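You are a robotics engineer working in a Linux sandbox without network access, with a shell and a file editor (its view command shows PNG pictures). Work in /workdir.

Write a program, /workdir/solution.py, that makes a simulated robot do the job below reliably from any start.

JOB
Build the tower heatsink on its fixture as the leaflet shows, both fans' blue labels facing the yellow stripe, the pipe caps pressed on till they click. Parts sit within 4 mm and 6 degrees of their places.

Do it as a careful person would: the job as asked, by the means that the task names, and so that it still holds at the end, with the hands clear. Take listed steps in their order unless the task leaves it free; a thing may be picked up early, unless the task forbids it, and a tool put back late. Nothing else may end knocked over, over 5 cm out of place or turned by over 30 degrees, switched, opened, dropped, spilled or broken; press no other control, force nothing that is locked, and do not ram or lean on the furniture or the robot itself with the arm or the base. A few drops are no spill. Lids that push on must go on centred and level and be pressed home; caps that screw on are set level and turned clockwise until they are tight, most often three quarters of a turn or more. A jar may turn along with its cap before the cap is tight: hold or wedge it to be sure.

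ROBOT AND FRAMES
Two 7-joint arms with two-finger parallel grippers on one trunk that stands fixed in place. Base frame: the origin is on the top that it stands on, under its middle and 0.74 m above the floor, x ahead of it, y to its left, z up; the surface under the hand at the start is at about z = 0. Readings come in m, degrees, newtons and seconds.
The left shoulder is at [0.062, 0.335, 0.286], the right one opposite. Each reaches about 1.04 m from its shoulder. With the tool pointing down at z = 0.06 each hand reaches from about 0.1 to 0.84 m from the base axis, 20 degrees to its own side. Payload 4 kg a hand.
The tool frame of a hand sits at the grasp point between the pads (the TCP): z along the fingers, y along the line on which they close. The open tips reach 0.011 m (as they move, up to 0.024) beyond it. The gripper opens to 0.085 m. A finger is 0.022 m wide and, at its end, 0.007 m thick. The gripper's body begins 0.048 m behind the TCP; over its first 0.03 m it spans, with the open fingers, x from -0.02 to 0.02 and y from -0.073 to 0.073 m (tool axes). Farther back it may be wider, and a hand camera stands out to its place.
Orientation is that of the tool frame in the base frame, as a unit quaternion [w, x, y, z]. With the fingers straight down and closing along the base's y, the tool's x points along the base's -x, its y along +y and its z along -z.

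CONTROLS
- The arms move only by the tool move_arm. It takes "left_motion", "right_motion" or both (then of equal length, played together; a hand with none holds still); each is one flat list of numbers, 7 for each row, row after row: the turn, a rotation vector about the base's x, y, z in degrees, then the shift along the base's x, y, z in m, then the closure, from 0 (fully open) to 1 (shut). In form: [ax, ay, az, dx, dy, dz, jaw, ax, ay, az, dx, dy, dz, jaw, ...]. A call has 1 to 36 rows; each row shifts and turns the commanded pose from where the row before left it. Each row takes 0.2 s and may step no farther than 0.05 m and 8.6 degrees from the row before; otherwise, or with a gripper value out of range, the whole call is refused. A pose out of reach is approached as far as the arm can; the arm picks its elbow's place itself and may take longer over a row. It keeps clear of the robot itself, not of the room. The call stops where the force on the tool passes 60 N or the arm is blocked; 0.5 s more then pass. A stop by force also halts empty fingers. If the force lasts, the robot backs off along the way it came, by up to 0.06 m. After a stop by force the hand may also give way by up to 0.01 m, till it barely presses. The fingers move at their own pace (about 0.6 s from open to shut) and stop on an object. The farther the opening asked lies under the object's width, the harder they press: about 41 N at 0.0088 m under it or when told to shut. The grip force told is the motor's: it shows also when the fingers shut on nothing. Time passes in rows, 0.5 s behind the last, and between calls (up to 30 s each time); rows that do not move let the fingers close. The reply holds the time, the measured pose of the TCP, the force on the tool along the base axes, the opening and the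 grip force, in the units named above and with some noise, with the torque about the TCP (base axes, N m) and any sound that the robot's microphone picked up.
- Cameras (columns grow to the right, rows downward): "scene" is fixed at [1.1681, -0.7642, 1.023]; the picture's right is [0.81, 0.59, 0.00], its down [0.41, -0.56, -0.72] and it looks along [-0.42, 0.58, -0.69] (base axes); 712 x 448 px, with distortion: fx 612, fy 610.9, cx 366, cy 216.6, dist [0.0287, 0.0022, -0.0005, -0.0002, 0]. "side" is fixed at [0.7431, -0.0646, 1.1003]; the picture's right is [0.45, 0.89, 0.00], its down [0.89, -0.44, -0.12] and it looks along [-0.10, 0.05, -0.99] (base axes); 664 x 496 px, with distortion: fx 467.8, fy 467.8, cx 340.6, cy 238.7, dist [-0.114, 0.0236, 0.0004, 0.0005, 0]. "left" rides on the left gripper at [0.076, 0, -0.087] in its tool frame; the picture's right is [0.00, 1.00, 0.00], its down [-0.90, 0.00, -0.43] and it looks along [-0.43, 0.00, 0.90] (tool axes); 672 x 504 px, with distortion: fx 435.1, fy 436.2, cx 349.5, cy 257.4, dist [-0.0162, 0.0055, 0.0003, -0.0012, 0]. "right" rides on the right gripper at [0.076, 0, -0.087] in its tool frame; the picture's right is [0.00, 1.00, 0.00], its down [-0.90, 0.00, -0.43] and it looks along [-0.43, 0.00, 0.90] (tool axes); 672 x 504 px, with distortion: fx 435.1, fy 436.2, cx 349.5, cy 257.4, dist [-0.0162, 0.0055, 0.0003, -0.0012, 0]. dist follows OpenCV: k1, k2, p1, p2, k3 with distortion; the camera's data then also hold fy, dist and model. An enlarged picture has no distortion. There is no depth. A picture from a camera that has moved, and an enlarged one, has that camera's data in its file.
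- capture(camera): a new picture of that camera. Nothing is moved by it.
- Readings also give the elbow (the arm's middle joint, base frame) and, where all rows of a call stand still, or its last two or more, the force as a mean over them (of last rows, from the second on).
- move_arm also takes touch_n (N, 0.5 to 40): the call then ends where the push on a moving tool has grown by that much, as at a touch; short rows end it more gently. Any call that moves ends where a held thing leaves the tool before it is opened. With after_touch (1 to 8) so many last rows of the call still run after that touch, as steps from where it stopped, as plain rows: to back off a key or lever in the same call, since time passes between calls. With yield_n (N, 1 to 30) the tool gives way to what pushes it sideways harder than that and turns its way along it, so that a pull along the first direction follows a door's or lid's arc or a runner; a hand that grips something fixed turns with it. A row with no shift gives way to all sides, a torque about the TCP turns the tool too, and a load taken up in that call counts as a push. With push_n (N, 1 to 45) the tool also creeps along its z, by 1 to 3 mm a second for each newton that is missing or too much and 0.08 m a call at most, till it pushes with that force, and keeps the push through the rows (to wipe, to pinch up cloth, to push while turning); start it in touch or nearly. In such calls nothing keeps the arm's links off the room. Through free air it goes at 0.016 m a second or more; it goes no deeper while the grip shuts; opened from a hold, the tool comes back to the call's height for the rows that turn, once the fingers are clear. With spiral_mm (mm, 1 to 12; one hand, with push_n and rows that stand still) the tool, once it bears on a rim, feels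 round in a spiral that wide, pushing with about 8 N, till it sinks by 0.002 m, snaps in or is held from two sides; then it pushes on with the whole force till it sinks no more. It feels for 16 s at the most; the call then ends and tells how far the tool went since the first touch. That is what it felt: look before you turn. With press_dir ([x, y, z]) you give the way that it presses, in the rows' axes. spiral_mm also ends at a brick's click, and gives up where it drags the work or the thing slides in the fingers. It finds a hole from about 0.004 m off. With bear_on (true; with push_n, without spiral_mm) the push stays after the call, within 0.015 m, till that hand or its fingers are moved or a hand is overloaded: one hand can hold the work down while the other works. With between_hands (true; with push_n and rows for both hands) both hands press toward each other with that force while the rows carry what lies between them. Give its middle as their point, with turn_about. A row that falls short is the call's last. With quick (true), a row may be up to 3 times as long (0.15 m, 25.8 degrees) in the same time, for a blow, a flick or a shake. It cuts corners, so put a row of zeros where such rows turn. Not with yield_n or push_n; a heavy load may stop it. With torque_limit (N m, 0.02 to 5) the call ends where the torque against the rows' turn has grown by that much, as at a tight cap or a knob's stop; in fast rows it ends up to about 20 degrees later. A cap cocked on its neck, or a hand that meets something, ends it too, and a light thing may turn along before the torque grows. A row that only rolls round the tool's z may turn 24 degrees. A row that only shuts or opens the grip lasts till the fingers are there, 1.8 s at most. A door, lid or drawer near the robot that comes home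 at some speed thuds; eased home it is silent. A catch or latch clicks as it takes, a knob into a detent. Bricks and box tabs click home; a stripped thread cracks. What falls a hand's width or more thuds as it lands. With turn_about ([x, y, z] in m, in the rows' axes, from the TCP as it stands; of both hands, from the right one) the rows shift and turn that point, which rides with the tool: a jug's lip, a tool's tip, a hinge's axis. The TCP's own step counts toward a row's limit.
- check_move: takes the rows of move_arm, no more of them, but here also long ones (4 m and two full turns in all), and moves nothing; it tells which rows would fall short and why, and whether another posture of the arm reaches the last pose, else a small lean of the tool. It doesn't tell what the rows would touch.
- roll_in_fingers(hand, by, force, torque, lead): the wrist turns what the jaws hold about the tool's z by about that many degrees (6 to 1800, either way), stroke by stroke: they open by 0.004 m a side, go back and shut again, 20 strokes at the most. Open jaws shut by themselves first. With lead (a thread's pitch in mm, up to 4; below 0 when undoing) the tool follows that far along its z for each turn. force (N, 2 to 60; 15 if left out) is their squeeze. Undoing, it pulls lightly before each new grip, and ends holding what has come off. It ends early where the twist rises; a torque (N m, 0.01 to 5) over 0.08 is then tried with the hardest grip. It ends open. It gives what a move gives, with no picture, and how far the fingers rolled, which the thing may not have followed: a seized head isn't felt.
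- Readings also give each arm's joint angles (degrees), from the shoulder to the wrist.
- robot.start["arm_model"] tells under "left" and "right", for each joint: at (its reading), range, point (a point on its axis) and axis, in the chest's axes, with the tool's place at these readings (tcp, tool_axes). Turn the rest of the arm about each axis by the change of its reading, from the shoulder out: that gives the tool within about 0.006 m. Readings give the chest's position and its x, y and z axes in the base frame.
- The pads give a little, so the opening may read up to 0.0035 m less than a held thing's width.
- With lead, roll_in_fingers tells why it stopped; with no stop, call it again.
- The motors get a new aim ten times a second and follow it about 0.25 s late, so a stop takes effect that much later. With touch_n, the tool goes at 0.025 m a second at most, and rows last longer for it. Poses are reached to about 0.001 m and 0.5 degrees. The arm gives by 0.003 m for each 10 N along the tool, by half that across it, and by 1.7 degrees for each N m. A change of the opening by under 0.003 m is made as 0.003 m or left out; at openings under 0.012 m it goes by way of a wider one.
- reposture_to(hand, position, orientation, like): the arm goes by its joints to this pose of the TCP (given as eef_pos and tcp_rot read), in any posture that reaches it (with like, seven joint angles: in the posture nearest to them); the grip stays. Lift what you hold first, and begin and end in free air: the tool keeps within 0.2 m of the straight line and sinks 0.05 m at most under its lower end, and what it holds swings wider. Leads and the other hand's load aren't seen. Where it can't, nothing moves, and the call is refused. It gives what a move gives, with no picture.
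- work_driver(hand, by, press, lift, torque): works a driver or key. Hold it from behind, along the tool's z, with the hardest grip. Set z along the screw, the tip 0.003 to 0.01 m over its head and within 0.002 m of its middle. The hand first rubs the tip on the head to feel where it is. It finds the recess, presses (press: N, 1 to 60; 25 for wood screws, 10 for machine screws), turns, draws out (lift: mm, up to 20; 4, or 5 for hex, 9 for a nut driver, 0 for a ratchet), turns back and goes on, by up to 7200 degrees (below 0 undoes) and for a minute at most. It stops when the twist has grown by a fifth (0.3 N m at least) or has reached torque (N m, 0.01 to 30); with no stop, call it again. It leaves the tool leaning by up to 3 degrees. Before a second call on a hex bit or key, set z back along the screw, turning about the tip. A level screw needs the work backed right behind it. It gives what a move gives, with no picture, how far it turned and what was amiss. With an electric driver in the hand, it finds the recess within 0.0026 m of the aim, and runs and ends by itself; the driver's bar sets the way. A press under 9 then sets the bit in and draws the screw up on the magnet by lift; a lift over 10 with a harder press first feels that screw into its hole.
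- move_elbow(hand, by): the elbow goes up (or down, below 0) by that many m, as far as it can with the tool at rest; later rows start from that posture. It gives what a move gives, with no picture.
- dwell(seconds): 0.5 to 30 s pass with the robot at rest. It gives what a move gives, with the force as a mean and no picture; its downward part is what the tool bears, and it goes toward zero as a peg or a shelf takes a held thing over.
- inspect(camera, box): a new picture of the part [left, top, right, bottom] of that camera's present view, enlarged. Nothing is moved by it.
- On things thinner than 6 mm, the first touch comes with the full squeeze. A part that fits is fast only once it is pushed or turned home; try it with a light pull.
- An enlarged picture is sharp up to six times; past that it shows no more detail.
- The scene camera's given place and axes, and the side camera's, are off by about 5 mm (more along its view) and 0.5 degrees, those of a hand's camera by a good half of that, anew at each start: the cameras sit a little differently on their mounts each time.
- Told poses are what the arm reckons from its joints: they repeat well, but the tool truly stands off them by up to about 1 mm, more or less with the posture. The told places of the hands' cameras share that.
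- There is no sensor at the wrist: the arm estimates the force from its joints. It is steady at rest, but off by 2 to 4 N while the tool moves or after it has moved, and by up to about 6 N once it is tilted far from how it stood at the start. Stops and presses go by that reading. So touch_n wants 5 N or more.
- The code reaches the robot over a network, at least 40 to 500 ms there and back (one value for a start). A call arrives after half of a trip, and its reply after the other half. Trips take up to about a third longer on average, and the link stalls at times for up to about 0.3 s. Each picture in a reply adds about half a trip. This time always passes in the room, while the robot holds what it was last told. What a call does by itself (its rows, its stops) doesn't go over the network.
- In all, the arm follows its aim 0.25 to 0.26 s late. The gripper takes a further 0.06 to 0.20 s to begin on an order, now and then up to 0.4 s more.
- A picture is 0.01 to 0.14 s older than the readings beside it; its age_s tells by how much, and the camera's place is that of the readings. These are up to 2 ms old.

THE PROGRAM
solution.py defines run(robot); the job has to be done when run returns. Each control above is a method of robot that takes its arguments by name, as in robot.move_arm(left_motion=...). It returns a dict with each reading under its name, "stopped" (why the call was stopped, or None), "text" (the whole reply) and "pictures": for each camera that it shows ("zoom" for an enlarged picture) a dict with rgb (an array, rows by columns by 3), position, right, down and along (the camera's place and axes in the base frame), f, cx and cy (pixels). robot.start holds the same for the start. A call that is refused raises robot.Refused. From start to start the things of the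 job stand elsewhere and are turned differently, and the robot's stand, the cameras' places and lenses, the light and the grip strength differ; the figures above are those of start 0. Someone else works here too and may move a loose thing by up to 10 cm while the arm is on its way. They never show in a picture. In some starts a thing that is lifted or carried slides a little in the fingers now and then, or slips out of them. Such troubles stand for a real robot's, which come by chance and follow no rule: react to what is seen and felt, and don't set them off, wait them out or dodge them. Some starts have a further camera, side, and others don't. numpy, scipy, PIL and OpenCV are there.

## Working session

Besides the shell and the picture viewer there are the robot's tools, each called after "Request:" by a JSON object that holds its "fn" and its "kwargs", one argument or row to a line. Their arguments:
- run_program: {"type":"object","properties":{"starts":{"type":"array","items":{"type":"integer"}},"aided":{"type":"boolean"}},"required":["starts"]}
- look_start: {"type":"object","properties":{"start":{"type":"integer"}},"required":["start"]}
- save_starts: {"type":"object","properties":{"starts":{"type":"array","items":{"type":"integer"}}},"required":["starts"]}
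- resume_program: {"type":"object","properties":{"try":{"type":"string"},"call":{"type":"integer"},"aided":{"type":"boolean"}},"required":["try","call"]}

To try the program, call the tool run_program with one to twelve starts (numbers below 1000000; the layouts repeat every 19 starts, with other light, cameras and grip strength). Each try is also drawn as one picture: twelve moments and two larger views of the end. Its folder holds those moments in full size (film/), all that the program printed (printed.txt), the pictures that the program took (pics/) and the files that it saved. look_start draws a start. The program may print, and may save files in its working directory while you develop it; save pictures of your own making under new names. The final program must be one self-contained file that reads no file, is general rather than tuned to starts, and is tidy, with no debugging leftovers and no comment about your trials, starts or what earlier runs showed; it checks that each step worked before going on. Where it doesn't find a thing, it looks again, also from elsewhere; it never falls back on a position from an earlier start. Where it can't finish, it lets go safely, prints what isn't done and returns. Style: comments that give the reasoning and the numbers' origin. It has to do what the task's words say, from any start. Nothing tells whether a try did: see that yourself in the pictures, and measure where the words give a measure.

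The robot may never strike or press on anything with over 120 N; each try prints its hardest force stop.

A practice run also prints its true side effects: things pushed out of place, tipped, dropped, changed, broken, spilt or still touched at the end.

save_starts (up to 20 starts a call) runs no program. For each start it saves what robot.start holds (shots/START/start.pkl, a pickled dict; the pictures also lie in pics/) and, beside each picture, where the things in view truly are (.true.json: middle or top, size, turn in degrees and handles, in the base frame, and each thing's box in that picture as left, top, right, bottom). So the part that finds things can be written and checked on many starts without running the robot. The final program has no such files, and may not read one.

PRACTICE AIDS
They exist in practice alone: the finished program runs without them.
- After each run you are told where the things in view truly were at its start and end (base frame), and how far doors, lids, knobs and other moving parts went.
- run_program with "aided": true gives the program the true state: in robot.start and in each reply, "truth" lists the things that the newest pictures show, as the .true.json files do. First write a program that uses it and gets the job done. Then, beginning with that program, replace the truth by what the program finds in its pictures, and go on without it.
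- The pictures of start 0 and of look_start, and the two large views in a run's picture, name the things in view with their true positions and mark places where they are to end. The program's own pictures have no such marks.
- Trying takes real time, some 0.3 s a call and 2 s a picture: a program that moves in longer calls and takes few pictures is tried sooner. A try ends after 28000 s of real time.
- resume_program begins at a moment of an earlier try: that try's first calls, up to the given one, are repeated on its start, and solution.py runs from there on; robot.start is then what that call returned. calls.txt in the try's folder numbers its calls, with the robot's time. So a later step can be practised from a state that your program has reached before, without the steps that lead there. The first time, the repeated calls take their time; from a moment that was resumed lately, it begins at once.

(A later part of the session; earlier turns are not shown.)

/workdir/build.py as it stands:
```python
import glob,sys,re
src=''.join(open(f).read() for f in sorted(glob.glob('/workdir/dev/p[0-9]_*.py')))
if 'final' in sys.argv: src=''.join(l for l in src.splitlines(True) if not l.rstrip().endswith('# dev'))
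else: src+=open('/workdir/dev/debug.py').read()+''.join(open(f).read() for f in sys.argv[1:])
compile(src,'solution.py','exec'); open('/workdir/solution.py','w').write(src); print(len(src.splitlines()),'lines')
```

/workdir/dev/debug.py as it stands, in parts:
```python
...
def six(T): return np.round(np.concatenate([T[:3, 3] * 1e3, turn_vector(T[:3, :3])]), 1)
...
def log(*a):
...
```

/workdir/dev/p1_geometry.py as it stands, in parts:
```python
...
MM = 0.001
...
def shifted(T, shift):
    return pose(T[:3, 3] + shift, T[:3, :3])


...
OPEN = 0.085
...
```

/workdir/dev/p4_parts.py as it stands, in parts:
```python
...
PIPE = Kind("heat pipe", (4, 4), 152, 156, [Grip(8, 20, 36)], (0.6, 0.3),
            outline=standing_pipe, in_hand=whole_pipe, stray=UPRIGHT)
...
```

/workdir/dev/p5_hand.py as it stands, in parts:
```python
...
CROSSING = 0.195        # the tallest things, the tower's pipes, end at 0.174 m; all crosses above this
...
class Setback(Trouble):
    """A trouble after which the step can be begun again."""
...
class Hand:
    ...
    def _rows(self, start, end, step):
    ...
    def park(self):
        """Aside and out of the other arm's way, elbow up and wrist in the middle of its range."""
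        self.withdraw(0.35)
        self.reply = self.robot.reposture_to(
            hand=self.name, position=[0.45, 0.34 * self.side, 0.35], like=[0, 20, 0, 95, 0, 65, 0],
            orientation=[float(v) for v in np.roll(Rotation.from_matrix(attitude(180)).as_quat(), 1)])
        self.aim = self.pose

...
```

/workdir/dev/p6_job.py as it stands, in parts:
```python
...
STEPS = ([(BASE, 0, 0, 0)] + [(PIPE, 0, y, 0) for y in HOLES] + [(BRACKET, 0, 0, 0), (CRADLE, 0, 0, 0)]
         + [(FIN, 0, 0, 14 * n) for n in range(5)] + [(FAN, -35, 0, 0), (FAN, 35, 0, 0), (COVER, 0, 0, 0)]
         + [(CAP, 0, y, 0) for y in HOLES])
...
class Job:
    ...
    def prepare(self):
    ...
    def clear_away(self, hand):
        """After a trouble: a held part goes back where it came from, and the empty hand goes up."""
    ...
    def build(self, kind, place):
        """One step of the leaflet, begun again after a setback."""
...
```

```bash
cd /workdir; cat > dev/inject.py <<'EOF'

def drop(hand, target, share):
    load, kind = hand.load, hand.load.kind
    level = CROSSING + load.hang
    here = hand.pose
    a, b = shifted(here, Z * max(0, level - here[2, 3])), shifted(target, Z * max(0, level - target[2, 3]))
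    up, rows = hand._rows(here, a, None), hand._rows(a, b, None) + hand._rows(b, target, None)
    k = len(up) + int(share * len(rows))
    rows = (up + rows + [[0] * 6] * 4)[:k + 4]
    jaw = 1 - min(OPEN, load.grip.width + 0.012) / OPEN
    motion = [[float(v) for v in (*row, 1.0 if i < k else jaw)] for i, row in enumerate(rows)]
    for part in ([motion] if len(motion) <= 36 else [motion[:-20], motion[-20:]]):
        hand.reply = hand.robot.move_arm(**{f"{hand.name}_motion": sum(part, [])})
    hand.load = None; hand.aim = hand.pose
    log("DROP", kind.name, round(share, 2), "from", six(load.origin)[:3], "at", six(hand.pose)[:3], hand.reply["text"].partition("heard:")[2][:20])
    raise Setback("dropped on purpose")

_run = run
def run(robot):
    key = np.array(robot.start["pictures"]["left"]["position"])
    if any(np.abs(key - k).max() < 3e-4 for k in NATURAL): return _run(robot)
    job = Job(robot); job.prepare()
    rng = np.random.default_rng(int(abs(key[0]) * 1e4) + SEED)
    plan = {k: rng.uniform(*PLAN[k]) for k in PLAN}
    if CHOOSE: plan = {k: plan[k] for k in rng.choice(list(plan), CHOOSE, replace=False)}
    put, travel = Job.put, Hand.travel
    def put2(self, hand, place):
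        if self.done in plan:
            share = plan.pop(self.done)
            def travel2(h, target, **kw):
                Hand.travel = travel
                drop(h, shifted(target, [rng.uniform(*AHEAD) * (h.load.kind is PIPE), 0, 0]), share)
            Hand.travel = travel2
        put(self, hand, place)
    Job.put = put2
    for kind, *place in STEPS[:LAST]:
        log("----", kind.name, place, job.active.reply["time"], job)
        try:
            job.build(kind, np.array(place) * MM)
        except Trouble as t:
            log("FAILED", t); print("FAILED", job.done, t); break
        job.done += 1
    job.clear_away(job.active); job.active.park()
EOF
python3 - <<'EOF' > /tmp/plan.py
import json
print("NATURAL =",[json.load(open(f'/workdir/runs/059_start{s}/pics/000_left.json'))['position'] for s in (147,156,157)])
print("SEED=1; LAST=5; CHOOSE=0; AHEAD=(0,0.03); PLAN={k:(0.4,0.95) for k in (1,2,3,4)}")
EOF
cat /tmp/plan.py; python3 build.py /tmp/plan.py dev/inject.py
```

```text
NATURAL = [[0.4346, 0.1832, 0.3313], [0.2896, 0.0801, 0.4312], [0.3722, 0.0944, 0.4054]]
SEED=1; LAST=5; CHOOSE=0; AHEAD=(0,0.03); PLAN={k:(0.4,0.95) for k in (1,2,3,4)}
1609 lines
```

Request:
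{"fn": "run_program", "kwargs": {
  "starts": [147,157,156,101,102,103,104,105,106,107]
}}

```text
start 147: the program ran to its end; ended at 1058 s after 491 calls; force stops 0; side effects: none; picture: runs/060_start147/film.png
truly, at the start (base frame, m): base block middle [0.585, -0.195, 0.018], turned 90.0 degrees; spring bracket middle [0.51, -0.195, 0.021], turned 90.0 degrees; fan cradle middle [0.395, -0.19, 0.021], turned 90.0 degrees; tower fan middle [0.57, 0.35, 0.046], turned 90.0 degrees; tower fan middle [0.485, 0.35, 0.046], turned 90.0 degrees; fin pack middle [0.581, 0.19, 0.013], turned 90.0 degrees; fin pack middle [0.507, 0.19, 0.013], turned 90.0 degrees; fin pack middle [0.433, 0.19, 0.013], turned 90.0 degrees; fin pack middle [0.359, 0.19, 0.013], turned 90.0 degrees; fin pack middle [0.385, 0.35, 0.013], turned 90.0 degrees; top cover middle [0.41, -0.35, 0.015], turned 90.0 degrees; short heat pipe middle [0.52, -0.41, 0.082], turned 90.0 degrees; short heat pipe middle [0.52, -0.37, 0.082], turned 90.0 degrees; short heat pipe middle [0.52, -0.33, 0.082], turned 90.0 degrees; short heat pipe middle [0.52, -0.29, 0.082], turned 90.0 degrees; pipe cap middle [0.585, -0.41, 0.017], turned 90.0 degrees
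truly, at the end (base frame, m): base block middle [0.5, 0.0, 0.03], turned 90.0 degrees; spring bracket middle [0.5, 0.001, 0.049], turned 89.0 degrees; fan cradle middle [0.5, 0.001, 0.06], turned 90.0 degrees; tower fan middle [0.535, 0.0, 0.102], turned 90.0 degrees; tower fan middle [0.465, 0.001, 0.102], turned 90.0 degrees; fin pack middle [0.5, 0.001, 0.107], turned 90.0 degrees; fin pack middle [0.5, 0.0, 0.121], turned 89.0 degrees; fin pack middle [0.5, 0.0, 0.135], turned 89.0 degrees; fin pack middle [0.5, 0.001, 0.093], turned 90.0 degrees; fin pack middle [0.5, 0.001, 0.079], turned 90.0 degrees; top cover middle [0.5, 0.0, 0.145], turned 89.0 degrees; short heat pipe middle [0.5, -0.01, 0.098], turned 101.0 degrees; short heat pipe middle [0.5, -0.032, 0.098], turned 101.0 degrees; short heat pipe middle [0.5, 0.034, 0.098], turned 79.0 degrees; short heat pipe middle [0.5, 0.012, 0.098], turned 101.0 degrees; pipe cap middle [0.5, 0.034, 0.166], turned 90.0 degrees
The heatsink is built.

start 157: the program ran to its end; ended at 1229 s after 530 calls; force stops 0; side effects: none; picture: runs/060_start157/film.png
truly, at the start (base frame, m): base block middle [0.585, -0.245, 0.018], turned 90.0 degrees; spring bracket middle [0.51, -0.245, 0.021], turned 90.0 degrees; fan cradle middle [0.395, -0.24, 0.021], turned 90.0 degrees; tower fan middle [0.571, 0.315, 0.046], turned 90.0 degrees; tower fan middle [0.486, 0.315, 0.046], turned 90.0 degrees; fin pack middle [0.583, 0.155, 0.013], turned 90.0 degrees; fin pack middle [0.509, 0.155, 0.013], turned 90.0 degrees; fin pack middle [0.435, 0.154, 0.013], turned 90.0 degrees; fin pack middle [0.361, 0.154, 0.013], turned 90.0 degrees; fin pack middle [0.386, 0.314, 0.013], turned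 90.0 degrees; top cover middle [0.41, -0.4, 0.015], turned 90.0 degrees; short heat pipe middle [0.52, -0.46, 0.082], turned 90.0 degrees; short heat pipe middle [0.52, -0.42, 0.082], turned 90.0 degrees; short heat pipe middle [0.52, -0.38, 0.082], turned 90.0 degrees; short heat pipe middle [0.52, -0.34, 0.082], turned 90.0 degrees; pipe cap middle [0.585, -0.46, 0.017], turned 90.0 degrees
truly, at the end (base frame, m): base block middle [0.5, -0.049, 0.03], turned 90.0 degrees; spring bracket middle [0.5, -0.049, 0.049], turned 90.0 degrees; fan cradle middle [0.5, -0.049, 0.06], turned 90.0 degrees; tower fan middle [0.535, -0.05, 0.102], turned 90.0 degrees; tower fan middle [0.465, -0.05, 0.102], turned 89.0 degrees; fin pack middle [0.5, -0.05, 0.121], turned 90.0 degrees; fin pack middle [0.5, -0.05, 0.135], turned -90.0 degrees; fin pack middle [0.5, -0.05, 0.093], turned 90.0 degrees; fin pack middle [0.5, -0.05, 0.079], turned 90.0 degrees; fin pack middle [0.5, -0.05, 0.107], turned 90.0 degrees; top cover middle [0.5, -0.05, 0.145], turned 89.0 degrees; short heat pipe middle [0.5, -0.082, 0.098], turned 101.0 degrees; short heat pipe middle [0.5, -0.06, 0.098], turned 101.0 degrees; short heat pipe middle [0.5, -0.016, 0.098], turned 102.0 degrees; short heat pipe middle [0.5, -0.038, 0.098], turned 101.0 degrees; pipe cap middle [0.5, -0.016, 0.166], turned 90.0 degrees
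The heatsink is built.

start 156: the program ran to its end; ended at 1136 s after 501 calls; force stops 0; side effects: none; picture: runs/060_start156/film.png
truly, at the start (base frame, m): base block middle [0.635, -0.195, 0.018], turned 90.0 degrees; spring bracket middle [0.56, -0.195, 0.021], turned 90.0 degrees; fan cradle middle [0.445, -0.19, 0.021], turned 90.0 degrees; tower fan middle [0.623, 0.372, 0.046], turned 88.0 degrees; tower fan middle [0.538, 0.374, 0.046], turned 88.0 degrees; fin pack middle [0.63, 0.212, 0.013], turned 88.0 degrees; fin pack middle [0.556, 0.214, 0.013], turned 88.0 degrees; fin pack middle [0.482, 0.216, 0.013], turned 88.0 degrees; fin pack middle [0.408, 0.218, 0.013], turned 88.0 degrees; fin pack middle [0.438, 0.377, 0.013], turned 88.0 degrees; top cover middle [0.46, -0.35, 0.015], turned 90.0 degrees; short heat pipe middle [0.57, -0.41, 0.082], turned 90.0 degrees; short heat pipe middle [0.57, -0.37, 0.082], turned 90.0 degrees; short heat pipe middle [0.57, -0.33, 0.082], turned 90.0 degrees; short heat pipe middle [0.57, -0.29, 0.082], turned 90.0 degrees; pipe cap middle [0.635, -0.41, 0.017], turned 90.0 degrees
truly, at the end (base frame, m): base block middle [0.55, 0.0, 0.03], turned 90.0 degrees; spring bracket middle [0.551, 0.001, 0.049], turned 90.0 degrees; fan cradle middle [0.551, 0.0, 0.06], turned 90.0 degrees; tower fan middle [0.586, 0.0, 0.102], turned 90.0 degrees; tower fan middle [0.516, 0.001, 0.102], turned 90.0 degrees; fin pack middle [0.551, 0.0, 0.121], turned 90.0 degrees; fin pack middle [0.551, 0.0, 0.079], turned 90.0 degrees; fin pack middle [0.551, 0.0, 0.135], turned 90.0 degrees; fin pack middle [0.551, 0.0, 0.093], turned 90.0 degrees; fin pack middle [0.551, 0.0, 0.107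], turned 90.0 degrees; top cover middle [0.551, 0.0, 0.145], turned 90.0 degrees; short heat pipe middle [0.551, -0.011, 0.098], turned 101.0 degrees; short heat pipe middle [0.55, -0.033, 0.098], turned 101.0 degrees; short heat pipe middle [0.551, 0.033, 0.098], turned 101.0 degrees; short heat pipe middle [0.55, 0.011, 0.098], turned 101.0 degrees; pipe cap middle [0.551, 0.033, 0.166], turned 90.0 degrees
The heatsink is built.

start 101: the program ran to its end; ended at 3812 s after 1384 calls; force stops 0; side effects: none; picture: runs/060_start101/film.png
truly, at the start (base frame, m): base block middle [0.585, -0.195, 0.018], turned 90.0 degrees; spring bracket middle [0.51, -0.195, 0.021], turned 90.0 degrees; fan cradle middle [0.395, -0.19, 0.021], turned 90.0 degrees; tower fan middle [0.57, 0.35, 0.046], turned 90.0 degrees; tower fan middle [0.485, 0.35, 0.046], turned 90.0 degrees; fin pack middle [0.581, 0.19, 0.013], turned 90.0 degrees; fin pack middle [0.507, 0.19, 0.013], turned 90.0 degrees; fin pack middle [0.433, 0.19, 0.013], turned 90.0 degrees; fin pack middle [0.359, 0.19, 0.013], turned 90.0 degrees; fin pack middle [0.385, 0.35, 0.013], turned 90.0 degrees; top cover middle [0.41, -0.35, 0.015], turned 90.0 degrees; short heat pipe middle [0.52, -0.41, 0.082], turned 90.0 degrees; short heat pipe middle [0.52, -0.37, 0.082], turned 90.0 degrees; short heat pipe middle [0.52, -0.33, 0.082], turned 90.0 degrees; short heat pipe middle [0.52, -0.29, 0.082], turned 90.0 degrees; pipe cap middle [0.585, -0.41, 0.017], turned 90.0 degrees
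truly, at the end (base frame, m): base block middle [0.501, 0.001, 0.03], turned 90.0 degrees; spring bracket middle [0.509, -0.195, 0.021], turned 91.0 degrees; fan cradle middle [0.395, -0.19, 0.021], turned 90.0 degrees; tower fan middle [0.57, 0.35, 0.046], turned 90.0 degrees; tower fan middle [0.485, 0.35, 0.046], turned 90.0 degrees; fin pack middle [0.581, 0.19, 0.013], turned 90.0 degrees; fin pack middle [0.507, 0.19, 0.013], turned 90.0 degrees; fin pack middle [0.433, 0.19, 0.013], turned 90.0 degrees; fin pack middle [0.359, 0.19, 0.013], turned 90.0 degrees; fin pack middle [0.385, 0.35, 0.013], turned 90.0 degrees; top cover middle [0.41, -0.35, 0.015], turned 90.0 degrees; short heat pipe middle [0.484, -0.094, 0.004], turned -100.0 degrees; short heat pipe middle [0.5, -0.01, 0.098], turned 99.0 degrees; short heat pipe middle [0.501, 0.033, 0.098], turned 102.0 degrees; short heat pipe middle [0.501, 0.012, 0.098], turned -56.0 degrees; pipe cap middle [0.585, -0.41, 0.017], turned 90.0 degrees
Setback: dropped on purpose
Setback: the heat pipe had to be set down for a better grip
Setback: dropped on purpose
Setback: dropped on purpose
Setback: the right arm was held up (out of reach)
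Setback: the right arm was held up (out of reach)
Setback: the right arm was held up (out of reach)
FAILED 4 no loose heat pipe was found that could be taken

start 102: the program ran to its end; ended at 2458 s after 1068 calls; force stops 0; side effects: none; picture: runs/060_start102/film.png
truly, at the start (base frame, m): base block middle [0.635, -0.195, 0.018], turned 90.0 degrees; spring bracket middle [0.56, -0.195, 0.021], turned 90.0 degrees; fan cradle middle [0.445, -0.19, 0.021], turned 90.0 degrees; tower fan middle [0.62, 0.362, 0.046], turned 89.0 degrees; tower fan middle [0.535, 0.363, 0.046], turned 89.0 degrees; fin pack middle [0.629, 0.202, 0.013], turned 89.0 degrees; fin pack middle [0.555, 0.203, 0.013], turned 89.0 degrees; fin pack middle [0.481, 0.204, 0.013], turned 89.0 degrees; fin pack middle [0.407, 0.205, 0.013], turned 89.0 degrees; fin pack middle [0.435, 0.365, 0.013], turned 89.0 degrees; top cover middle [0.46, -0.35, 0.015], turned 90.0 degrees; short heat pipe middle [0.57, -0.41, 0.082], turned 90.0 degrees; short heat pipe middle [0.57, -0.37, 0.082], turned 90.0 degrees; short heat pipe middle [0.57, -0.33, 0.082], turned 90.0 degrees; short heat pipe middle [0.57, -0.29, 0.082], turned 90.0 degrees; pipe cap middle [0.635, -0.41, 0.017], turned 90.0 degrees
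truly, at the end (base frame, m): base block middle [0.55, 0.0, 0.03], turned 90.0 degrees; spring bracket middle [0.56, -0.195, 0.021], turned 90.0 degrees; fan cradle middle [0.445, -0.19, 0.021], turned 90.0 degrees; tower fan middle [0.62, 0.362, 0.046], turned 89.0 degrees; tower fan middle [0.535, 0.363, 0.046], turned 89.0 degrees; fin pack middle [0.629, 0.202, 0.013], turned 89.0 degrees; fin pack middle [0.555, 0.203, 0.013], turned 89.0 degrees; fin pack middle [0.481, 0.204, 0.013], turned 89.0 degrees; fin pack middle [0.407, 0.205, 0.013], turned 89.0 degrees; fin pack middle [0.435, 0.365, 0.013], turned 89.0 degrees; top cover middle [0.46, -0.35, 0.015], turned 90.0 degrees; short heat pipe middle [0.55, 0.011, 0.098], turned 89.0 degrees; short heat pipe middle [0.659, 0.04, 0.015], turned 101.0 degrees; short heat pipe middle [0.55, 0.033, 0.098], turned 91.0 degrees; short heat pipe middle [0.635, 0.052, 0.023], turned -59.0 degrees; pipe cap middle [0.635, -0.41, 0.017], turned 90.0 degrees
 the right arm was held up (out of reach)
Setback: the right arm was held up (out of reach)
Setback: the right arm was held up (out of reach)
Setback: the right arm was held up (out of reach)
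Setback: the right arm was held up (out of reach)
Setback: the right arm was held up (out of reach)
Setback: the right arm was held up (out of reach)
Setback: the right arm was held up (out of reach)
Setback: the right arm was held up (out of reach)
Setback: the right arm was held up (out of reach)
Setback: the right arm was held up (out of reach)
Setback: the right arm was held up (out of reach)
Setback: the right arm was held up (out of reach)
Setback: the right arm was held up (out of reach)
Setback: the right arm was held up (out of reach)
Setback: the right arm was held up (out of reach)
Setback: the right arm was held up (out of reach)
Setback: the right arm was held up (out of reach)
Setback: the right arm was held up (out of reach)
Setback: the right arm was held up (out of reach)
Setback: the right arm was held up (out of reach)
Setback: the right arm was held up (out of reach)
Setback: the right arm was held up (out of reach)
Setback: the right arm was held up (out of reach)
Setback: the right arm was held up (out of reach)
Setback: the right arm was held up (out of reach)
Setback: the right arm was held up (out of reach)
Setback: the right arm was held up (out of reach)
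Setback: the right arm was held up (out of reach)
Setback: the right arm was held up (out of reach)
Setback: the right arm was held up (out of reach)
Setback: the right arm was held up (out of reach)
Setback: the right arm was held up (out of reach)
Setback: the right arm was held up (out of reach)
Setback: the right arm was held up (out of reach)
Setback: the right arm was held up (out of reach)
Setback: the right arm was held up (out of reach)
Setback: the right arm was held up (out of reach)
Setback: the right arm was held up (out of reach)
Setback: the right arm was held up (out of reach)
Setback: the right arm was held up (out of reach)
Setback: the right arm was held up (out of reach)
Setback: the right arm was held up (out of reach)
Setback: the right arm was held up (out of reach)
Setback: the right arm was held up (out of reach)
Setback: the right arm was held up (out of reach)
Setback: the right arm was held up (out of reach)
Setback: the right arm was held up (out of reach)
Setback: the right arm was held up (out of reach)
FAILED 3 no loose heat pipe was found that could be taken

start 103: the program ran to its end; ended at 930 s after 385 calls; force stops 0; side effects: none; picture: runs/060_start103/film.png
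truly, at the start (base frame, m): base block middle [0.585, -0.245, 0.018], turned 90.0 degrees; spring bracket middle [0.51, -0.245, 0.021], turned 90.0 degrees; fan cradle middle [0.395, -0.24, 0.021], turned 90.0 degrees; tower fan middle [0.57, 0.31, 0.046], turned 90.0 degrees; tower fan middle [0.485, 0.31, 0.046], turned 90.0 degrees; fin pack middle [0.581, 0.15, 0.013], turned 90.0 degrees; fin pack middle [0.507, 0.15, 0.013], turned 90.0 degrees; fin pack middle [0.433, 0.15, 0.013], turned 90.0 degrees; fin pack middle [0.359, 0.15, 0.013], turned 90.0 degrees; fin pack middle [0.385, 0.31, 0.013], turned 90.0 degrees; top cover middle [0.41, -0.4, 0.015], turned 90.0 degrees; short heat pipe middle [0.52, -0.46, 0.082], turned 90.0 degrees; short heat pipe middle [0.52, -0.42, 0.082], turned 90.0 degrees; short heat pipe middle [0.52, -0.38, 0.082], turned 90.0 degrees; short heat pipe middle [0.52, -0.34, 0.082], turned 90.0 degrees; pipe cap middle [0.585, -0.46, 0.017], turned 90.0 degrees
truly, at the end (base frame, m): base block middle [0.5, -0.049, 0.03], turned 90.0 degrees; spring bracket middle [0.51, -0.245, 0.021], turned 90.0 degrees; fan cradle middle [0.395, -0.24, 0.021], turned 90.0 degrees; tower fan middle [0.57, 0.31, 0.046], turned 90.0 degrees; tower fan middle [0.485, 0.31, 0.046], turned 90.0 degrees; fin pack middle [0.581, 0.15, 0.013], turned 90.0 degrees; fin pack middle [0.507, 0.15, 0.013], turned 90.0 degrees; fin pack middle [0.433, 0.15, 0.013], turned 90.0 degrees; fin pack middle [0.359, 0.15, 0.013], turned 90.0 degrees; fin pack middle [0.385, 0.31, 0.013], turned 90.0 degrees; top cover middle [0.41, -0.4, 0.015], turned 90.0 degrees; short heat pipe middle [0.5, -0.061, 0.098], turned 78.0 degrees; short heat pipe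 middle [0.5, -0.082, 0.098], turned 89.0 degrees; short heat pipe middle [0.5, -0.016, 0.098], turned 160.0 degrees; short heat pipe middle [0.5, -0.038, 0.098], turned 56.0 degrees; pipe cap middle [0.585, -0.46, 0.017], turned 90.0 degrees
Setback: dropped on purpose
Setback: dropped on purpose
Setback: dropped on purpose
Setback: dropped on purpose

start 104: the program ran to its end; ended at 1040 s after 419 calls; force stops 0; side effects: none; picture: runs/060_start104/film.png
truly, at the start (base frame, m): base block middle [0.585, -0.195, 0.018], turned 90.0 degrees; spring bracket middle [0.51, -0.195, 0.021], turned 90.0 degrees; fan cradle middle [0.395, -0.19, 0.021], turned 90.0 degrees; tower fan middle [0.57, 0.35, 0.046], turned 90.0 degrees; tower fan middle [0.485, 0.35, 0.046], turned 90.0 degrees; fin pack middle [0.581, 0.19, 0.013], turned 90.0 degrees; fin pack middle [0.507, 0.19, 0.013], turned 90.0 degrees; fin pack middle [0.433, 0.19, 0.013], turned 90.0 degrees; fin pack middle [0.359, 0.19, 0.013], turned 90.0 degrees; fin pack middle [0.385, 0.35, 0.013], turned 90.0 degrees; top cover middle [0.41, -0.35, 0.015], turned 90.0 degrees; short heat pipe middle [0.52, -0.41, 0.082], turned 90.0 degrees; short heat pipe middle [0.52, -0.37, 0.082], turned 90.0 degrees; short heat pipe middle [0.52, -0.33, 0.082], turned 90.0 degrees; short heat pipe middle [0.52, -0.29, 0.082], turned 90.0 degrees; pipe cap middle [0.585, -0.41, 0.017], turned 90.0 degrees
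truly, at the end (base frame, m): base block middle [0.5, 0.0, 0.03], turned 90.0 degrees; spring bracket middle [0.51, -0.195, 0.021], turned 90.0 degrees; fan cradle middle [0.395, -0.19, 0.021], turned 90.0 degrees; tower fan middle [0.57, 0.35, 0.046], turned 90.0 degrees; tower fan middle [0.485, 0.35, 0.046], turned 90.0 degrees; fin pack middle [0.581, 0.19, 0.013], turned 90.0 degrees; fin pack middle [0.507, 0.19, 0.013], turned 90.0 degrees; fin pack middle [0.433, 0.19, 0.013], turned 90.0 degrees; fin pack middle [0.359, 0.19, 0.013], turned 90.0 degrees; fin pack middle [0.385, 0.35, 0.013], turned 90.0 degrees; top cover middle [0.41, -0.35, 0.015], turned 90.0 degrees; short heat pipe middle [0.501, -0.011, 0.098], turned 91.0 degrees; short heat pipe middle [0.5, -0.033, 0.098], turned -56.0 degrees; short heat pipe middle [0.5, 0.033, 0.098], turned -143.0 degrees; short heat pipe middle [0.501, 0.011, 0.098], turned 56.0 degrees; pipe cap middle [0.585, -0.41, 0.017], turned 90.0 degrees
Setback: dropped on purpose
Setback: the heat pipe had to be set down for a better grip
Setback: the heat pipe slipped out of the fingers
Setback: dropped on purpose
Setback: dropped on purpose
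Setback: dropped on purpose
Setback: the heat pipe had to be set down for a better grip

start 105: the program ran to its end; ended at 844 s after 346 calls; force stops 0; side effects: none; picture: runs/060_start105/film.png
truly, at the start (base frame, m): base block middle [0.585, -0.195, 0.018], turned 90.0 degrees; spring bracket middle [0.51, -0.195, 0.021], turned 90.0 degrees; fan cradle middle [0.395, -0.19, 0.021], turned 90.0 degrees; tower fan middle [0.57, 0.35, 0.046], turned 90.0 degrees; tower fan middle [0.485, 0.35, 0.046], turned 90.0 degrees; fin pack middle [0.581, 0.19, 0.013], turned 90.0 degrees; fin pack middle [0.507, 0.19, 0.013], turned 90.0 degrees; fin pack middle [0.433, 0.19, 0.013], turned 90.0 degrees; fin pack middle [0.359, 0.19, 0.013], turned 90.0 degrees; fin pack middle [0.385, 0.35, 0.013], turned 90.0 degrees; top cover middle [0.41, -0.35, 0.015], turned 90.0 degrees; short heat pipe middle [0.52, -0.41, 0.082], turned 90.0 degrees; short heat pipe middle [0.52, -0.37, 0.082], turned 90.0 degrees; short heat pipe middle [0.52, -0.33, 0.082], turned 90.0 degrees; short heat pipe middle [0.52, -0.29, 0.082], turned 90.0 degrees; pipe cap middle [0.585, -0.41, 0.017], turned 90.0 degrees
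truly, at the end (base frame, m): base block middle [0.5, 0.0, 0.03], turned 90.0 degrees; spring bracket middle [0.51, -0.195, 0.021], turned 90.0 degrees; fan cradle middle [0.395, -0.19, 0.021], turned 90.0 degrees; tower fan middle [0.57, 0.35, 0.046], turned 90.0 degrees; tower fan middle [0.485, 0.35, 0.046], turned 90.0 degrees; fin pack middle [0.581, 0.19, 0.013], turned 90.0 degrees; fin pack middle [0.507, 0.19, 0.013], turned 90.0 degrees; fin pack middle [0.433, 0.19, 0.013], turned 90.0 degrees; fin pack middle [0.359, 0.19, 0.013], turned 90.0 degrees; fin pack middle [0.385, 0.35, 0.013], turned 90.0 degrees; top cover middle [0.41, -0.35, 0.015], turned 90.0 degrees; short heat pipe middle [0.5, -0.033, 0.098], turned 79.0 degrees; short heat pipe middle [0.5, -0.012, 0.098], turned 124.0 degrees; short heat pipe middle [0.5, 0.033, 0.098], turned 90.0 degrees; short heat pipe middle [0.5, 0.011, 0.098], turned -101.0 degrees; pipe cap middle [0.585, -0.41, 0.017], turned 90.0 degrees
Setback: dropped on purpose
Setback: dropped on purpose
Setback: the heat pipe had to be set down for a better grip
Setback: dropped on purpose
Setback: dropped on purpose

start 106: the program ran to its end; ended at 1256 s after 509 calls; force stops 0; side effects: none; picture: runs/060_start106/film.png
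truly, at the start (base frame, m): base block middle [0.585, -0.195, 0.018], turned 90.0 degrees; spring bracket middle [0.51, -0.195, 0.021], turned 90.0 degrees; fan cradle middle [0.395, -0.19, 0.021], turned 90.0 degrees; tower fan middle [0.57, 0.35, 0.046], turned 90.0 degrees; tower fan middle [0.485, 0.35, 0.046], turned 90.0 degrees; fin pack middle [0.581, 0.19, 0.013], turned 90.0 degrees; fin pack middle [0.507, 0.19, 0.013], turned 90.0 degrees; fin pack middle [0.433, 0.19, 0.013], turned 90.0 degrees; fin pack middle [0.359, 0.19, 0.013], turned 90.0 degrees; fin pack middle [0.385, 0.35, 0.013], turned 90.0 degrees; top cover middle [0.41, -0.35, 0.015], turned 90.0 degrees; short heat pipe middle [0.52, -0.41, 0.082], turned 90.0 degrees; short heat pipe middle [0.52, -0.37, 0.082], turned 90.0 degrees; short heat pipe middle [0.52, -0.33, 0.082], turned 90.0 degrees; short heat pipe middle [0.52, -0.29, 0.082], turned 90.0 degrees; pipe cap middle [0.585, -0.41, 0.017], turned 90.0 degrees
truly, at the end (base frame, m): base block middle [0.5, 0.001, 0.03], turned 90.0 degrees; spring bracket middle [0.51, -0.195, 0.021], turned 90.0 degrees; fan cradle middle [0.395, -0.19, 0.021], turned 90.0 degrees; tower fan middle [0.57, 0.35, 0.046], turned 90.0 degrees; tower fan middle [0.485, 0.35, 0.046], turned 90.0 degrees; fin pack middle [0.581, 0.19, 0.013], turned 90.0 degrees; fin pack middle [0.507, 0.19, 0.013], turned 90.0 degrees; fin pack middle [0.433, 0.19, 0.013], turned 90.0 degrees; fin pack middle [0.359, 0.19, 0.013], turned 90.0 degrees; fin pack middle [0.385, 0.35, 0.013], turned 90.0 degrees; top cover middle [0.41, -0.35, 0.015], turned 90.0 degrees; short heat pipe middle [0.5, 0.012, 0.098], turned 90.0 degrees; short heat pipe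 middle [0.5, -0.01, 0.098], turned -100.0 degrees; short heat pipe middle [0.5, 0.034, 0.098], turned -79.0 degrees; short heat pipe middle [0.5, -0.032, 0.098], turned -119.0 degrees; pipe cap middle [0.585, -0.41, 0.017], turned 90.0 degrees
Setback: dropped on purpose
Setback: dropped on purpose
Setback: the heat pipe had to be set down for a better grip
Setback: dropped on purpose
Setback: the right arm was held up (out of reach)
Setback: the right arm was held up (out of reach)
Setback: dropped on purpose

start 107: the program ran to its end; ended at 741 s after 288 calls; force stops 0; side effects: none; picture: runs/060_start107/film.png
truly, at the start (base frame, m): base block middle [0.635, -0.195, 0.018], turned 90.0 degrees; spring bracket middle [0.56, -0.195, 0.021], turned 90.0 degrees; fan cradle middle [0.445, -0.19, 0.021], turned 90.0 degrees; tower fan middle [0.62, 0.35, 0.046], turned 90.0 degrees; tower fan middle [0.535, 0.35, 0.046], turned 90.0 degrees; fin pack middle [0.631, 0.19, 0.013], turned 90.0 degrees; fin pack middle [0.557, 0.19, 0.013], turned 90.0 degrees; fin pack middle [0.483, 0.19, 0.013], turned 90.0 degrees; fin pack middle [0.409, 0.19, 0.013], turned 90.0 degrees; fin pack middle [0.435, 0.35, 0.013], turned 90.0 degrees; top cover middle [0.46, -0.35, 0.015], turned 90.0 degrees; short heat pipe middle [0.57, -0.41, 0.082], turned 90.0 degrees; short heat pipe middle [0.57, -0.37, 0.082], turned 90.0 degrees; short heat pipe middle [0.57, -0.33, 0.082], turned 90.0 degrees; short heat pipe middle [0.57, -0.29, 0.082], turned 90.0 degrees; pipe cap middle [0.635, -0.41, 0.017], turned 90.0 degrees
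truly, at the end (base frame, m): base block middle [0.552, -0.01, 0.035], turned 86.0 degrees; spring bracket middle [0.56, -0.195, 0.021], turned 90.0 degrees; fan cradle middle [0.444, -0.191, 0.021], turned 89.0 degrees; tower fan middle [0.62, 0.35, 0.046], turned 90.0 degrees; tower fan middle [0.535, 0.35, 0.046], turned 90.0 degrees; fin pack middle [0.631, 0.19, 0.013], turned 90.0 degrees; fin pack middle [0.557, 0.19, 0.013], turned 90.0 degrees; fin pack middle [0.483, 0.19, 0.013], turned 90.0 degrees; fin pack middle [0.409, 0.19, 0.013], turned 90.0 degrees; fin pack middle [0.435, 0.35, 0.013], turned 90.0 degrees; top cover middle [0.46, -0.35, 0.015], turned 90.0 degrees; short heat pipe middle [0.57, -0.41, 0.082], turned 90.0 degrees; short heat pipe middle [0.57, -0.37, 0.082], turned 90.0 degrees; short heat pipe middle [0.543, 0.029, 0.1], turned -61.0 degrees; short heat pipe middle [0.57, -0.29, 0.082], turned 90.0 degrees; pipe cap middle [0.635, -0.41, 0.017], turned 90.0 degrees
Setback: the base block slipped out of the fingers
Setback: dropped on purpose
Setback: the heat pipe could not be made out in the fingers
FAILED 1 the heat pipe is not seen in its place
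```

```bash
cd /workdir; f() { grep -v "      mv" runs/060_start$1/log.txt | grep -v -e survey -e sift | cut -c1-170; }; echo == 107; f 107 | tail -32; echo == 101; f 101 | sed -n '/DROP/,$p' | grep -e DROP -e askew -e touched -e TROUBLE -e "not reached" -e "----" -e "way out" -e close| tail -n +14 | head -48
```

```text
== 107
close heat pipe [ 571.1 -330.2  158.     0.     0.     0. ] q 0.93/1.00 #62
DROP heat pipe 0.43 from [ 571.1 -330.2  158. ] at [527.2  13.2 334. ] 
TROUBLE dropped on purpose [527.2  13.2 334.  128.9 125.6  -0.4]
seated heat pipe [-3.1 -1.4  0.   0.   0.   0. ] q 0.36/0.18 #63
seated heat pipe [3.5 1.7 0.  0.  0.  0. ] q 0.24/0.12 #64
seated heat pipe [ 0.3 -2.   0.   0.   0.   0. ] q 0.10/0.06 #65
askew heat pipe True [412.4 -62.8  10.    0.    0.    4.5] 3 [410.3 -61.6   5.5  -3.4  -0.1   5.9] q 0.76/0.70 #70
close heat pipe [411.2 -61.5   5.5  -3.4  -0.1   5.7] q 0.97/0.97 #71
held heat pipe [-0.   0.4  2.3 -0.2  0.2  0. ] q 0.98/1.00 #72
entry True 10.3 [-2.7 -3.4  1.6]
seat True 10.3 [-2.7 -3.4  1.6] [-0.5  0.7 10.3 -0.1 -0.  -0. ]
held heat pipe [-1.3 -0.  -0.  -0.  -3.   0. ] q 0.62/0.22 #73
held heat pipe [-2.3 -0.  -0.   0.1 -2.4 -0. ] q 0.59/0.11 #74
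TROUBLE the heat pipe could not be made out in the fingers [478.2  12.1 160.4 -81.4 -79.4 -62.5]
askew heat pipe False [404.    0.1 158.    0.    0.    0. ] 3 [409.3  -2.1 212.6   0.    0.    0. ] q 0.33/0.19 #78
close heat pipe [417.4 -96.8 158.    0.    0.    0. ] q 0.53/0.31 #79
askew heat pipe False [412.9 -95.1 158.    0.    0.    0. ] 3 [408.2 -84.9 177.5   0.    0.    0. ] q 0.46/0.31 #82
close heat pipe [417.9 -72.9 158.    0.    0.    0. ] q 0.41/0.35 #83
askew heat pipe False [410.1 -68.4 158.    0.    0.    0. ] 3 [406.5 -60.3 147.    0.    0.    0. ] q 0.42/0.39 #86
askew heat pipe True [412.1 -74.8  10.    0.    0.    6. ] 3 [410.5 -69.8  13.3  -9.7  -0.5   5.6] q 0.80/0.75 #90
close heat pipe [411.1 -69.8  13.3  -9.7  -0.5   5.1] q 0.84/0.98 #91
held heat pipe [-0.   0.3  0.5  0.3 -0.8 -0. ] q 0.72/0.53 #92
entry True 21.9 [ 0.1 -1.2  2.1]
seat True 21.9 [ 0.1 -1.2  2.1] [-0.3 -0.2 21.9  0.3 -0.2 -0.3]
held heat pipe [ 1.5  0.3 -0.   0.2 -0.5 -0. ] q 0.96/0.95 #93
entry True 19.8 [ 0.3 -2.3  1.6]
seat True 19.8 [ 0.3 -2.3  1.6] [-0.2  0.1 19.8 -0.1  0.   0.1]
spiral 1.7
seated heat pipe [3.8 4.3 0.  0.  0.  0. ] q 0.23/0.11 #94
seated heat pipe [ 1.7 -4.1  0.   0.   0.   0. ] q 0.50/0.36 #95
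seated heat pipe [0.8 2.4 0.  0.  0.  0. ] q 0.44/0.35 #96
FAILED the heat pipe is not seen in its place
== 101
close heat pipe [452.2 -52.7  21.8   0.1   0.7 160.8] q 0.80/0.98 #55
---- heat pipe [0, -11, 0] 546.5
close heat pipe [ 520.  -410.1  158.     0.     0.     0. ] q 0.98/1.00 #59
close heat pipe [ 519.6 -409.9  158.     0.     0.     0. ] q 0.98/1.00 #60
DROP heat pipe 0.71 from [ 519.6 -409.9  158. ] at [465.3 -11.2 262.9]  thud
TROUBLE dropped on purpose [465.3 -11.2 262.9 126.9 127.3  -0.9]
askew heat pipe True [477.7 -91.7  10.    0.    0.   79.5] 3 [ 485.3  -94.2    4.2   -0.1    0.2 -100.4] q 0.73/0.78 #69
close heat pipe [ 485.4  -93.6    4.3   -0.1    0.2 -100.3] q 0.97/0.97 #70
touched at pick [ 508.4  -97.7   40.8 -176.3   16.4   22.5] [ 507.3  -97.6   24.9 -176.3   15.8   23.5]
close heat pipe [ 485.2  -94.3    4.3   -0.1    0.2 -100.5] q 0.97/0.98 #71
touched at pick [485.3 -93.5  41.6  16.2 179.    0.9] [ 485.3  -94.4   23.3  -16.4 -179.1   -0.1]
close heat pipe [ 485.3  -93.8    4.3   -0.1    0.2 -100.2] q 0.97/0.97 #72
touched at pick [ 485.9  -94.2   41.8 -178.8   16.     0.2] [ 485.4  -93.8   23.3 -179.2   16.     0.3]
close heat pipe [ 485.2  -94.3    4.3   -0.1    0.2 -100.2] q 0.96/0.96 #73
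touched at pick [ 529.7 -102.7   36.   -15.6 -179.    -0. ] [ 529.6 -102.3   23.2  -16.  -179.1   -0.1]
close heat pipe [ 485.3  -93.8    4.3   -0.1    0.2 -100.2] q 1.00/1.00 #74
touched at pick [ 441.4  -85.    41.9 -179.1   16.     0.4] [ 441.1  -85.9   23.5 -179.2   16.     0.3]
close heat pipe [485.3 -94.1   4.3  -0.1   0.2 -99.9] q 0.92/1.00 #75
touched at pick [441.6 -86.1  41.8  15.7 179.3   0.5] [ 441.   -86.4   23.5  -15.4 -179.1   -0.1]
close heat pipe [ 485.4  -93.6    4.3   -0.1    0.2 -100.3] q 0.96/0.96 #76
touched at pick [ 529.9 -101.6   35.7 -178.9   16.     0.7] [ 529.7 -101.7   23.2 -179.2   16.1    0.3]
close heat pipe [485.2 -94.2   4.3  -0.1   0.2 -99.8] q 1.00/1.00 #77
touched at pick [ 424.5  -82.9   42.   -15.3 -179.1   -0.7] [ 424.2  -83.6   23.6  -15.4 -179.1   -0.1]
close heat pipe [ 485.4  -93.6    4.3   -0.1    0.2 -100.2] q 0.96/0.96 #78
touched at pick [ 547.4 -106.2   29.6 -178.9   16.3    0.2] [ 546.4 -104.6   23.1 -179.2   16.     0.3]
askew heat pipe True [482.5 -90.4  22.    0.    0.   79.5] 3 [ 485.3  -94.2    4.4    0.5   -0.6 -100.3] q 0.77/0.85 #81
close heat pipe [ 485.3  -93.7    4.4    0.5   -0.6 -100.2] q 0.97/0.97 #82
touched at pick [ 506.6  -96.8   43.6 -176.8   15.7   21.8] [ 507.   -97.6   25.2 -176.6   15.8   22.3]
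close heat pipe [ 485.3  -94.2    4.4    0.5   -0.6 -100.1] q 0.92/0.97 #83
touched at pick [484.8 -93.9  41.9  15.1 178.8  -0.2] [485.  -94.2  23.4  15.8 178.7  -0.1]
close heat pipe [ 485.3  -93.8    4.4    0.5   -0.6 -100.3] q 0.97/0.97 #84
touched at pick [ 485.2  -93.2   41.8 -179.1   16.5   -0.9] [485.1 -93.8  23.4 179.2 -16.1   1. ]
close heat pipe [ 485.2  -94.3    4.4    0.5   -0.6 -100.3] q 0.96/0.96 #85
touched at pick [ 529.7 -102.4   36.    16.1  178.6    0.2] [ 529.3 -102.3   23.9   16.   178.7   -0.1]
close heat pipe [ 485.4  -93.7    4.4    0.5   -0.6 -100.2] q 1.00/1.00 #86
touched at pick [440.8 -84.9  41.9 179.3 -15.5   0.9] [440.9 -85.7  22.9 179.2 -16.    1. ]
close heat pipe [485.3 -94.    4.4   0.5  -0.6 -99.9] q 0.92/1.00 #87
touched at pick [440.6 -85.8  41.8  15.6 178.7  -0.2] [440.8 -86.3  22.9  15.4 178.7  -0.1]
close heat pipe [ 485.4  -93.5    4.4    0.5   -0.6 -100.3] q 0.96/0.96 #88
touched at pick [ 529.3 -101.1   35.9  179.2  -16.6    1.1] [ 529.4 -101.5   23.9  179.2  -16.2    1. ]
close heat pipe [485.3 -94.1   4.4   0.5  -0.6 -99.8] q 0.95/1.00 #89
touched at pick [424.4 -83.3  41.7  15.2 178.7   0. ] [424.  -83.5  22.7  15.4 178.7  -0.1]
close heat pipe [ 485.4  -93.5    4.4    0.5   -0.6 -100.2] q 0.96/0.96 #90
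touched at pick [ 545.9 -103.8   35.7 -179.1   15.8   -0.9] [ 546.2 -104.5   24.1  179.2  -16.     1. ]
close heat pipe [ 519.8 -369.8  158.     0.     0.     0. ] q 0.96/0.89 #92
close heat pipe [ 519.7 -369.9  158.     0.     0.     0. ] q 0.98/1.00 #93
---- heat pipe [0, -33, 0] 1159.1
askew heat pipe False [500.8 -31.6 158.    0.    0.    0. ] 3 [500.2 -10.9 173.6   0.    0.    0. ] q 0.86/0.83 #99
```

```bash
cd /workdir; f() { grep -v "      mv" runs/060_start$1/log.txt | grep -v -e survey -e sift | cut -c1-170; }; echo == 102; f 102 | sed -n '/DROP/,$p' | head -50; echo == 157;  f 157 | grep -A14 -e "---- fin pack \[0, 0, 56"
```

```text
== 102
DROP heat pipe 0.69 from [ 570.4 -369.8  158. ] at [538.   32.3 263.6]  thud
TROUBLE dropped on purpose [538.   32.3 263.6 127.2 126.9   0.5]
seated heat pipe [-4.   1.7  0.   0.   0.   0. ] q 0.11/0.12 #22
seated heat pipe [3.1 3.5 0.  0.  0.  0. ] q 0.09/0.00 #23
seated heat pipe [-0.1 -1.3  0.   0.   0.   0. ] q 0.11/0.06 #24
askew heat pipe False [666.3  40.1 158.    0.    0.    0. ] 3 [644.6  35.1 154.    0.    0.    0. ] q 0.10/0.04 #28
askew heat pipe True [655.   40.9  10.    0.    0.   94.5] 3 [659.6  40.4  14.9  -8.5   7.9 -85.3] q 0.72/0.57 #37
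not reached [ 652.1   -6.4  231.4  140.  -108.3   -0.4] [685.1  42.4  31.1 174.5   6.8 -39.5]
not reached [649.1  -3.6 236.7 148.8 -96.8  -1.4] [663.1  40.7  33.6 178.7   6.9 -16.4]
not reached [ 646.6    5.9  233.  -174.1  -19.1    7.2] [ 663.1   40.7   33.6    6.6 -169.4    0.6]
not reached [ 636.8   11.2  239.4 -174.9  -16.2    8.1] [619.   37.3  41.8 178.7   6.9 -16.4]
not reached [ 637.4   11.2  244.4 -171.4  -35.8    6.7] [ 707.2   44.1   25.4    6.6 -169.4    0.6]
not reached [641.9 -55.6 264.3 179.6   5.6 -10.6] [707.2  44.1  25.4 178.7   6.9 -16.4]
not reached [ 630.1  -26.4  259.2 -148.4  -94.     9. ] [ 619.    37.3   41.8    6.6 -169.4    0.6]
not reached [ 630.1  -25.3  265.2 -150.7  -90.3    8.3] [723.9  45.4  22.3 178.7   6.9 -16.4]
not reached [ 612.     7.4  248.1  -69.  -157.7    4.3] [ 602.3   36.    44.9    6.6 -169.4    0.6]
askew heat pipe True [651.2  40.4  22.    0.    0.   94.5] 3 [659.2  40.3  14.4  -7.8   7.6 -85.3] q 0.69/0.56 #40
not reached [ 650.1   -6.6  233.3  138.4 -110.    -0.4] [684.5  42.2  30.9 174.9   6.9 -38.6]
not reached [647.9  -2.9 238.2 147.2 -99.   -1.1] [662.5  40.5  33.1 179.    7.  -15.5]
not reached [ 646.8    6.6  231.8 -175.5  -16.     6.7] [ 662.5   40.5   33.1    6.6 -170.     0.3]
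not reached [ 638.7   11.3  236.3 -176.1  -13.8    7.6] [618.3  37.1  40.9 179.    7.  -15.5]
not reached [ 639.3   11.4  243.7 -172.5  -34.     6.2] [ 706.6   44.    25.4    6.6 -170.     0.3]
not reached [641.1 -54.  265.3 179.6   5.4 -10.6] [706.6  44.   25.4 179.    7.  -15.5]
not reached [ 628.4  -20.   255.  -138.9 -106.8    8.4] [ 618.3   37.1   40.9    6.6 -170.     0.3]
not reached [ 628.9  -19.4  262.1 -141.9 -103.1    7.6] [723.3  45.3  22.5 179.    7.  -15.5]
not reached [ 602.7   34.5  237.3    6.5 -171.7   -1.6] [ 601.6   35.7   43.8    6.6 -170.     0.3]
askew heat pipe False [549.9  31.7 170.    0.    0.    0. ] 3 [565.3  21.3 167.6   0.    0.    0. ] q 0.22/0.08 #43
askew heat pipe False [601.2  30.7 170.    0.    0.    0. ] 3 [609.3  28.1 187.8   0.    0.    0. ] q 0.36/0.28 #46
close heat pipe [ 570.9 -329.9  158.     0.     0.     0. ] q 0.96/0.89 #48
close heat pipe [ 570.2 -329.6  158.     0.     0.     0. ] q 0.99/1.00 #49
held heat pipe [-0.  -0.1 -0.3  0.4 -0.3  0. ] q 1.00/1.00 #50
entry False 8.2 [-1.6 -0.1  0.2]
seat True 0.1 [-1.  -0.5  0.9] [ 0.2  0.6  0.1 -0.2  0.1 -0.1]
seated heat pipe [0.  0.5 0.  0.  0.  0. ] q 0.98/1.00 #51
---- heat pipe [0, 11, 0] 540.7
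close heat pipe [ 570.5 -290.1  158.     0.     0.     0. ] q 0.98/1.00 #52
close heat pipe [ 570.5 -289.6  158.     0.     0.     0. ] q 0.97/1.00 #53
DROP heat pipe 0.85 from [ 570.5 -289.6  158. ] at [526.6   9.3 190.2] 
TROUBLE dropped on purpose [526.6   9.3 190.2 127.6 126.7   0.4]
seated heat pipe [ 2.4 -0.3  0.   0.   0.   0. ] q 0.28/0.06 #54
seated heat pipe [ 2.8 -2.3  0.   0.   0.   0. ] q 0.07/0.00 #55
seated heat pipe [-3.1 -2.3  0.   0.   0.   0. ] q 0.11/0.06 #56
askew heat pipe True [518.6  93.5  22.    0.    0.    3. ] 3 [518.3  88.4  19.8  -7.9  -0.1   2.9] q 0.83/0.87 #68
not reached [511.  102.7 227.5 128.7  99.2 -15.5] [517.1 113.2  37.1 111.5 117.4 -22.6]
close heat pipe [518.   88.4  19.8  -7.9  -0.2   2.7] q 0.97/0.98 #69
TROUBLE the heat pipe had to be set down for a better grip [ 404.5    0.3   64.6 -127.7 -126.6   -0.2]
askew heat pipe True [404.5   1.3  10.    0.    0.    0. ] 3 [404.   -0.1   1.5   0.8  -0.1  -0.8] q 0.67/0.49 #80
askew heat pipe True [577.   39.   10.    0.    0.   91.5] 3 [494.5  30.1  23.2   1.2   1.2  91.6] q 0.49/0.29 #83
askew heat pipe True [575.4  38.   22.    0.    0.   91.5] 3 [659.7  40.4  16.7  -5.5   4.9 -85.5] q 0.76/0.73 #86
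not reached [613.2   6.5 234.4 154.6 -80.6  -9.1] [684.1  42.3  34.5 175.7   6.7 -33.7]
== 157
---- fin pack [0, 0, 56] 713.1
close fin pack [490.6 211.9  20.3  -0.   -0.    0.3] q 1.00/1.00 #69
close fin pack [490.4 211.9  20.2  -0.1  -0.    0.3] q 1.00/1.00 #70
touched at pick [ 490.4  256.6   45.3  115.6 -115.4   22.1] [ 490.2  256.4   33.6  115.5 -115.    22.5]
close fin pack [ 490.8  211.5   20.1    0.     0.1 -179.7] q 1.00/1.00 #71
held fin pack [ 0.2  0.3  0.  -0.   0.1 -0. ] q 1.00/1.00 #72
entry False 34.3 [-1. -1.  0.]
seat True 0.7 [-1.4 -0.1  1. ] [ 0.4  0.   0.7 -0.3  0.1 -0.1]
seated fin pack [ 0.5 -0.1  0.9 -0.  -0.   0. ] q 1.00/1.00 #73
---- fan [-35, 0, 0] 800.9
close fan [486.4 314.4  85.5   0.1  -0.    0. ] q 0.94/0.91 #75
close fan [486.2 314.3  85.7   0.1  -0.   -0. ] q 0.97/1.00 #76
held fan [-0.5  0.   7.3  0.2 -0.1  0.2] q 0.85/0.96 #77
entry False 7.8 [-0.9 -0.7 -1.8]
seat True -0.3 [-0.4 -1.7  0.6] [-0.1 -0.6 -0.3  0.1  0.1 -0.4]
```

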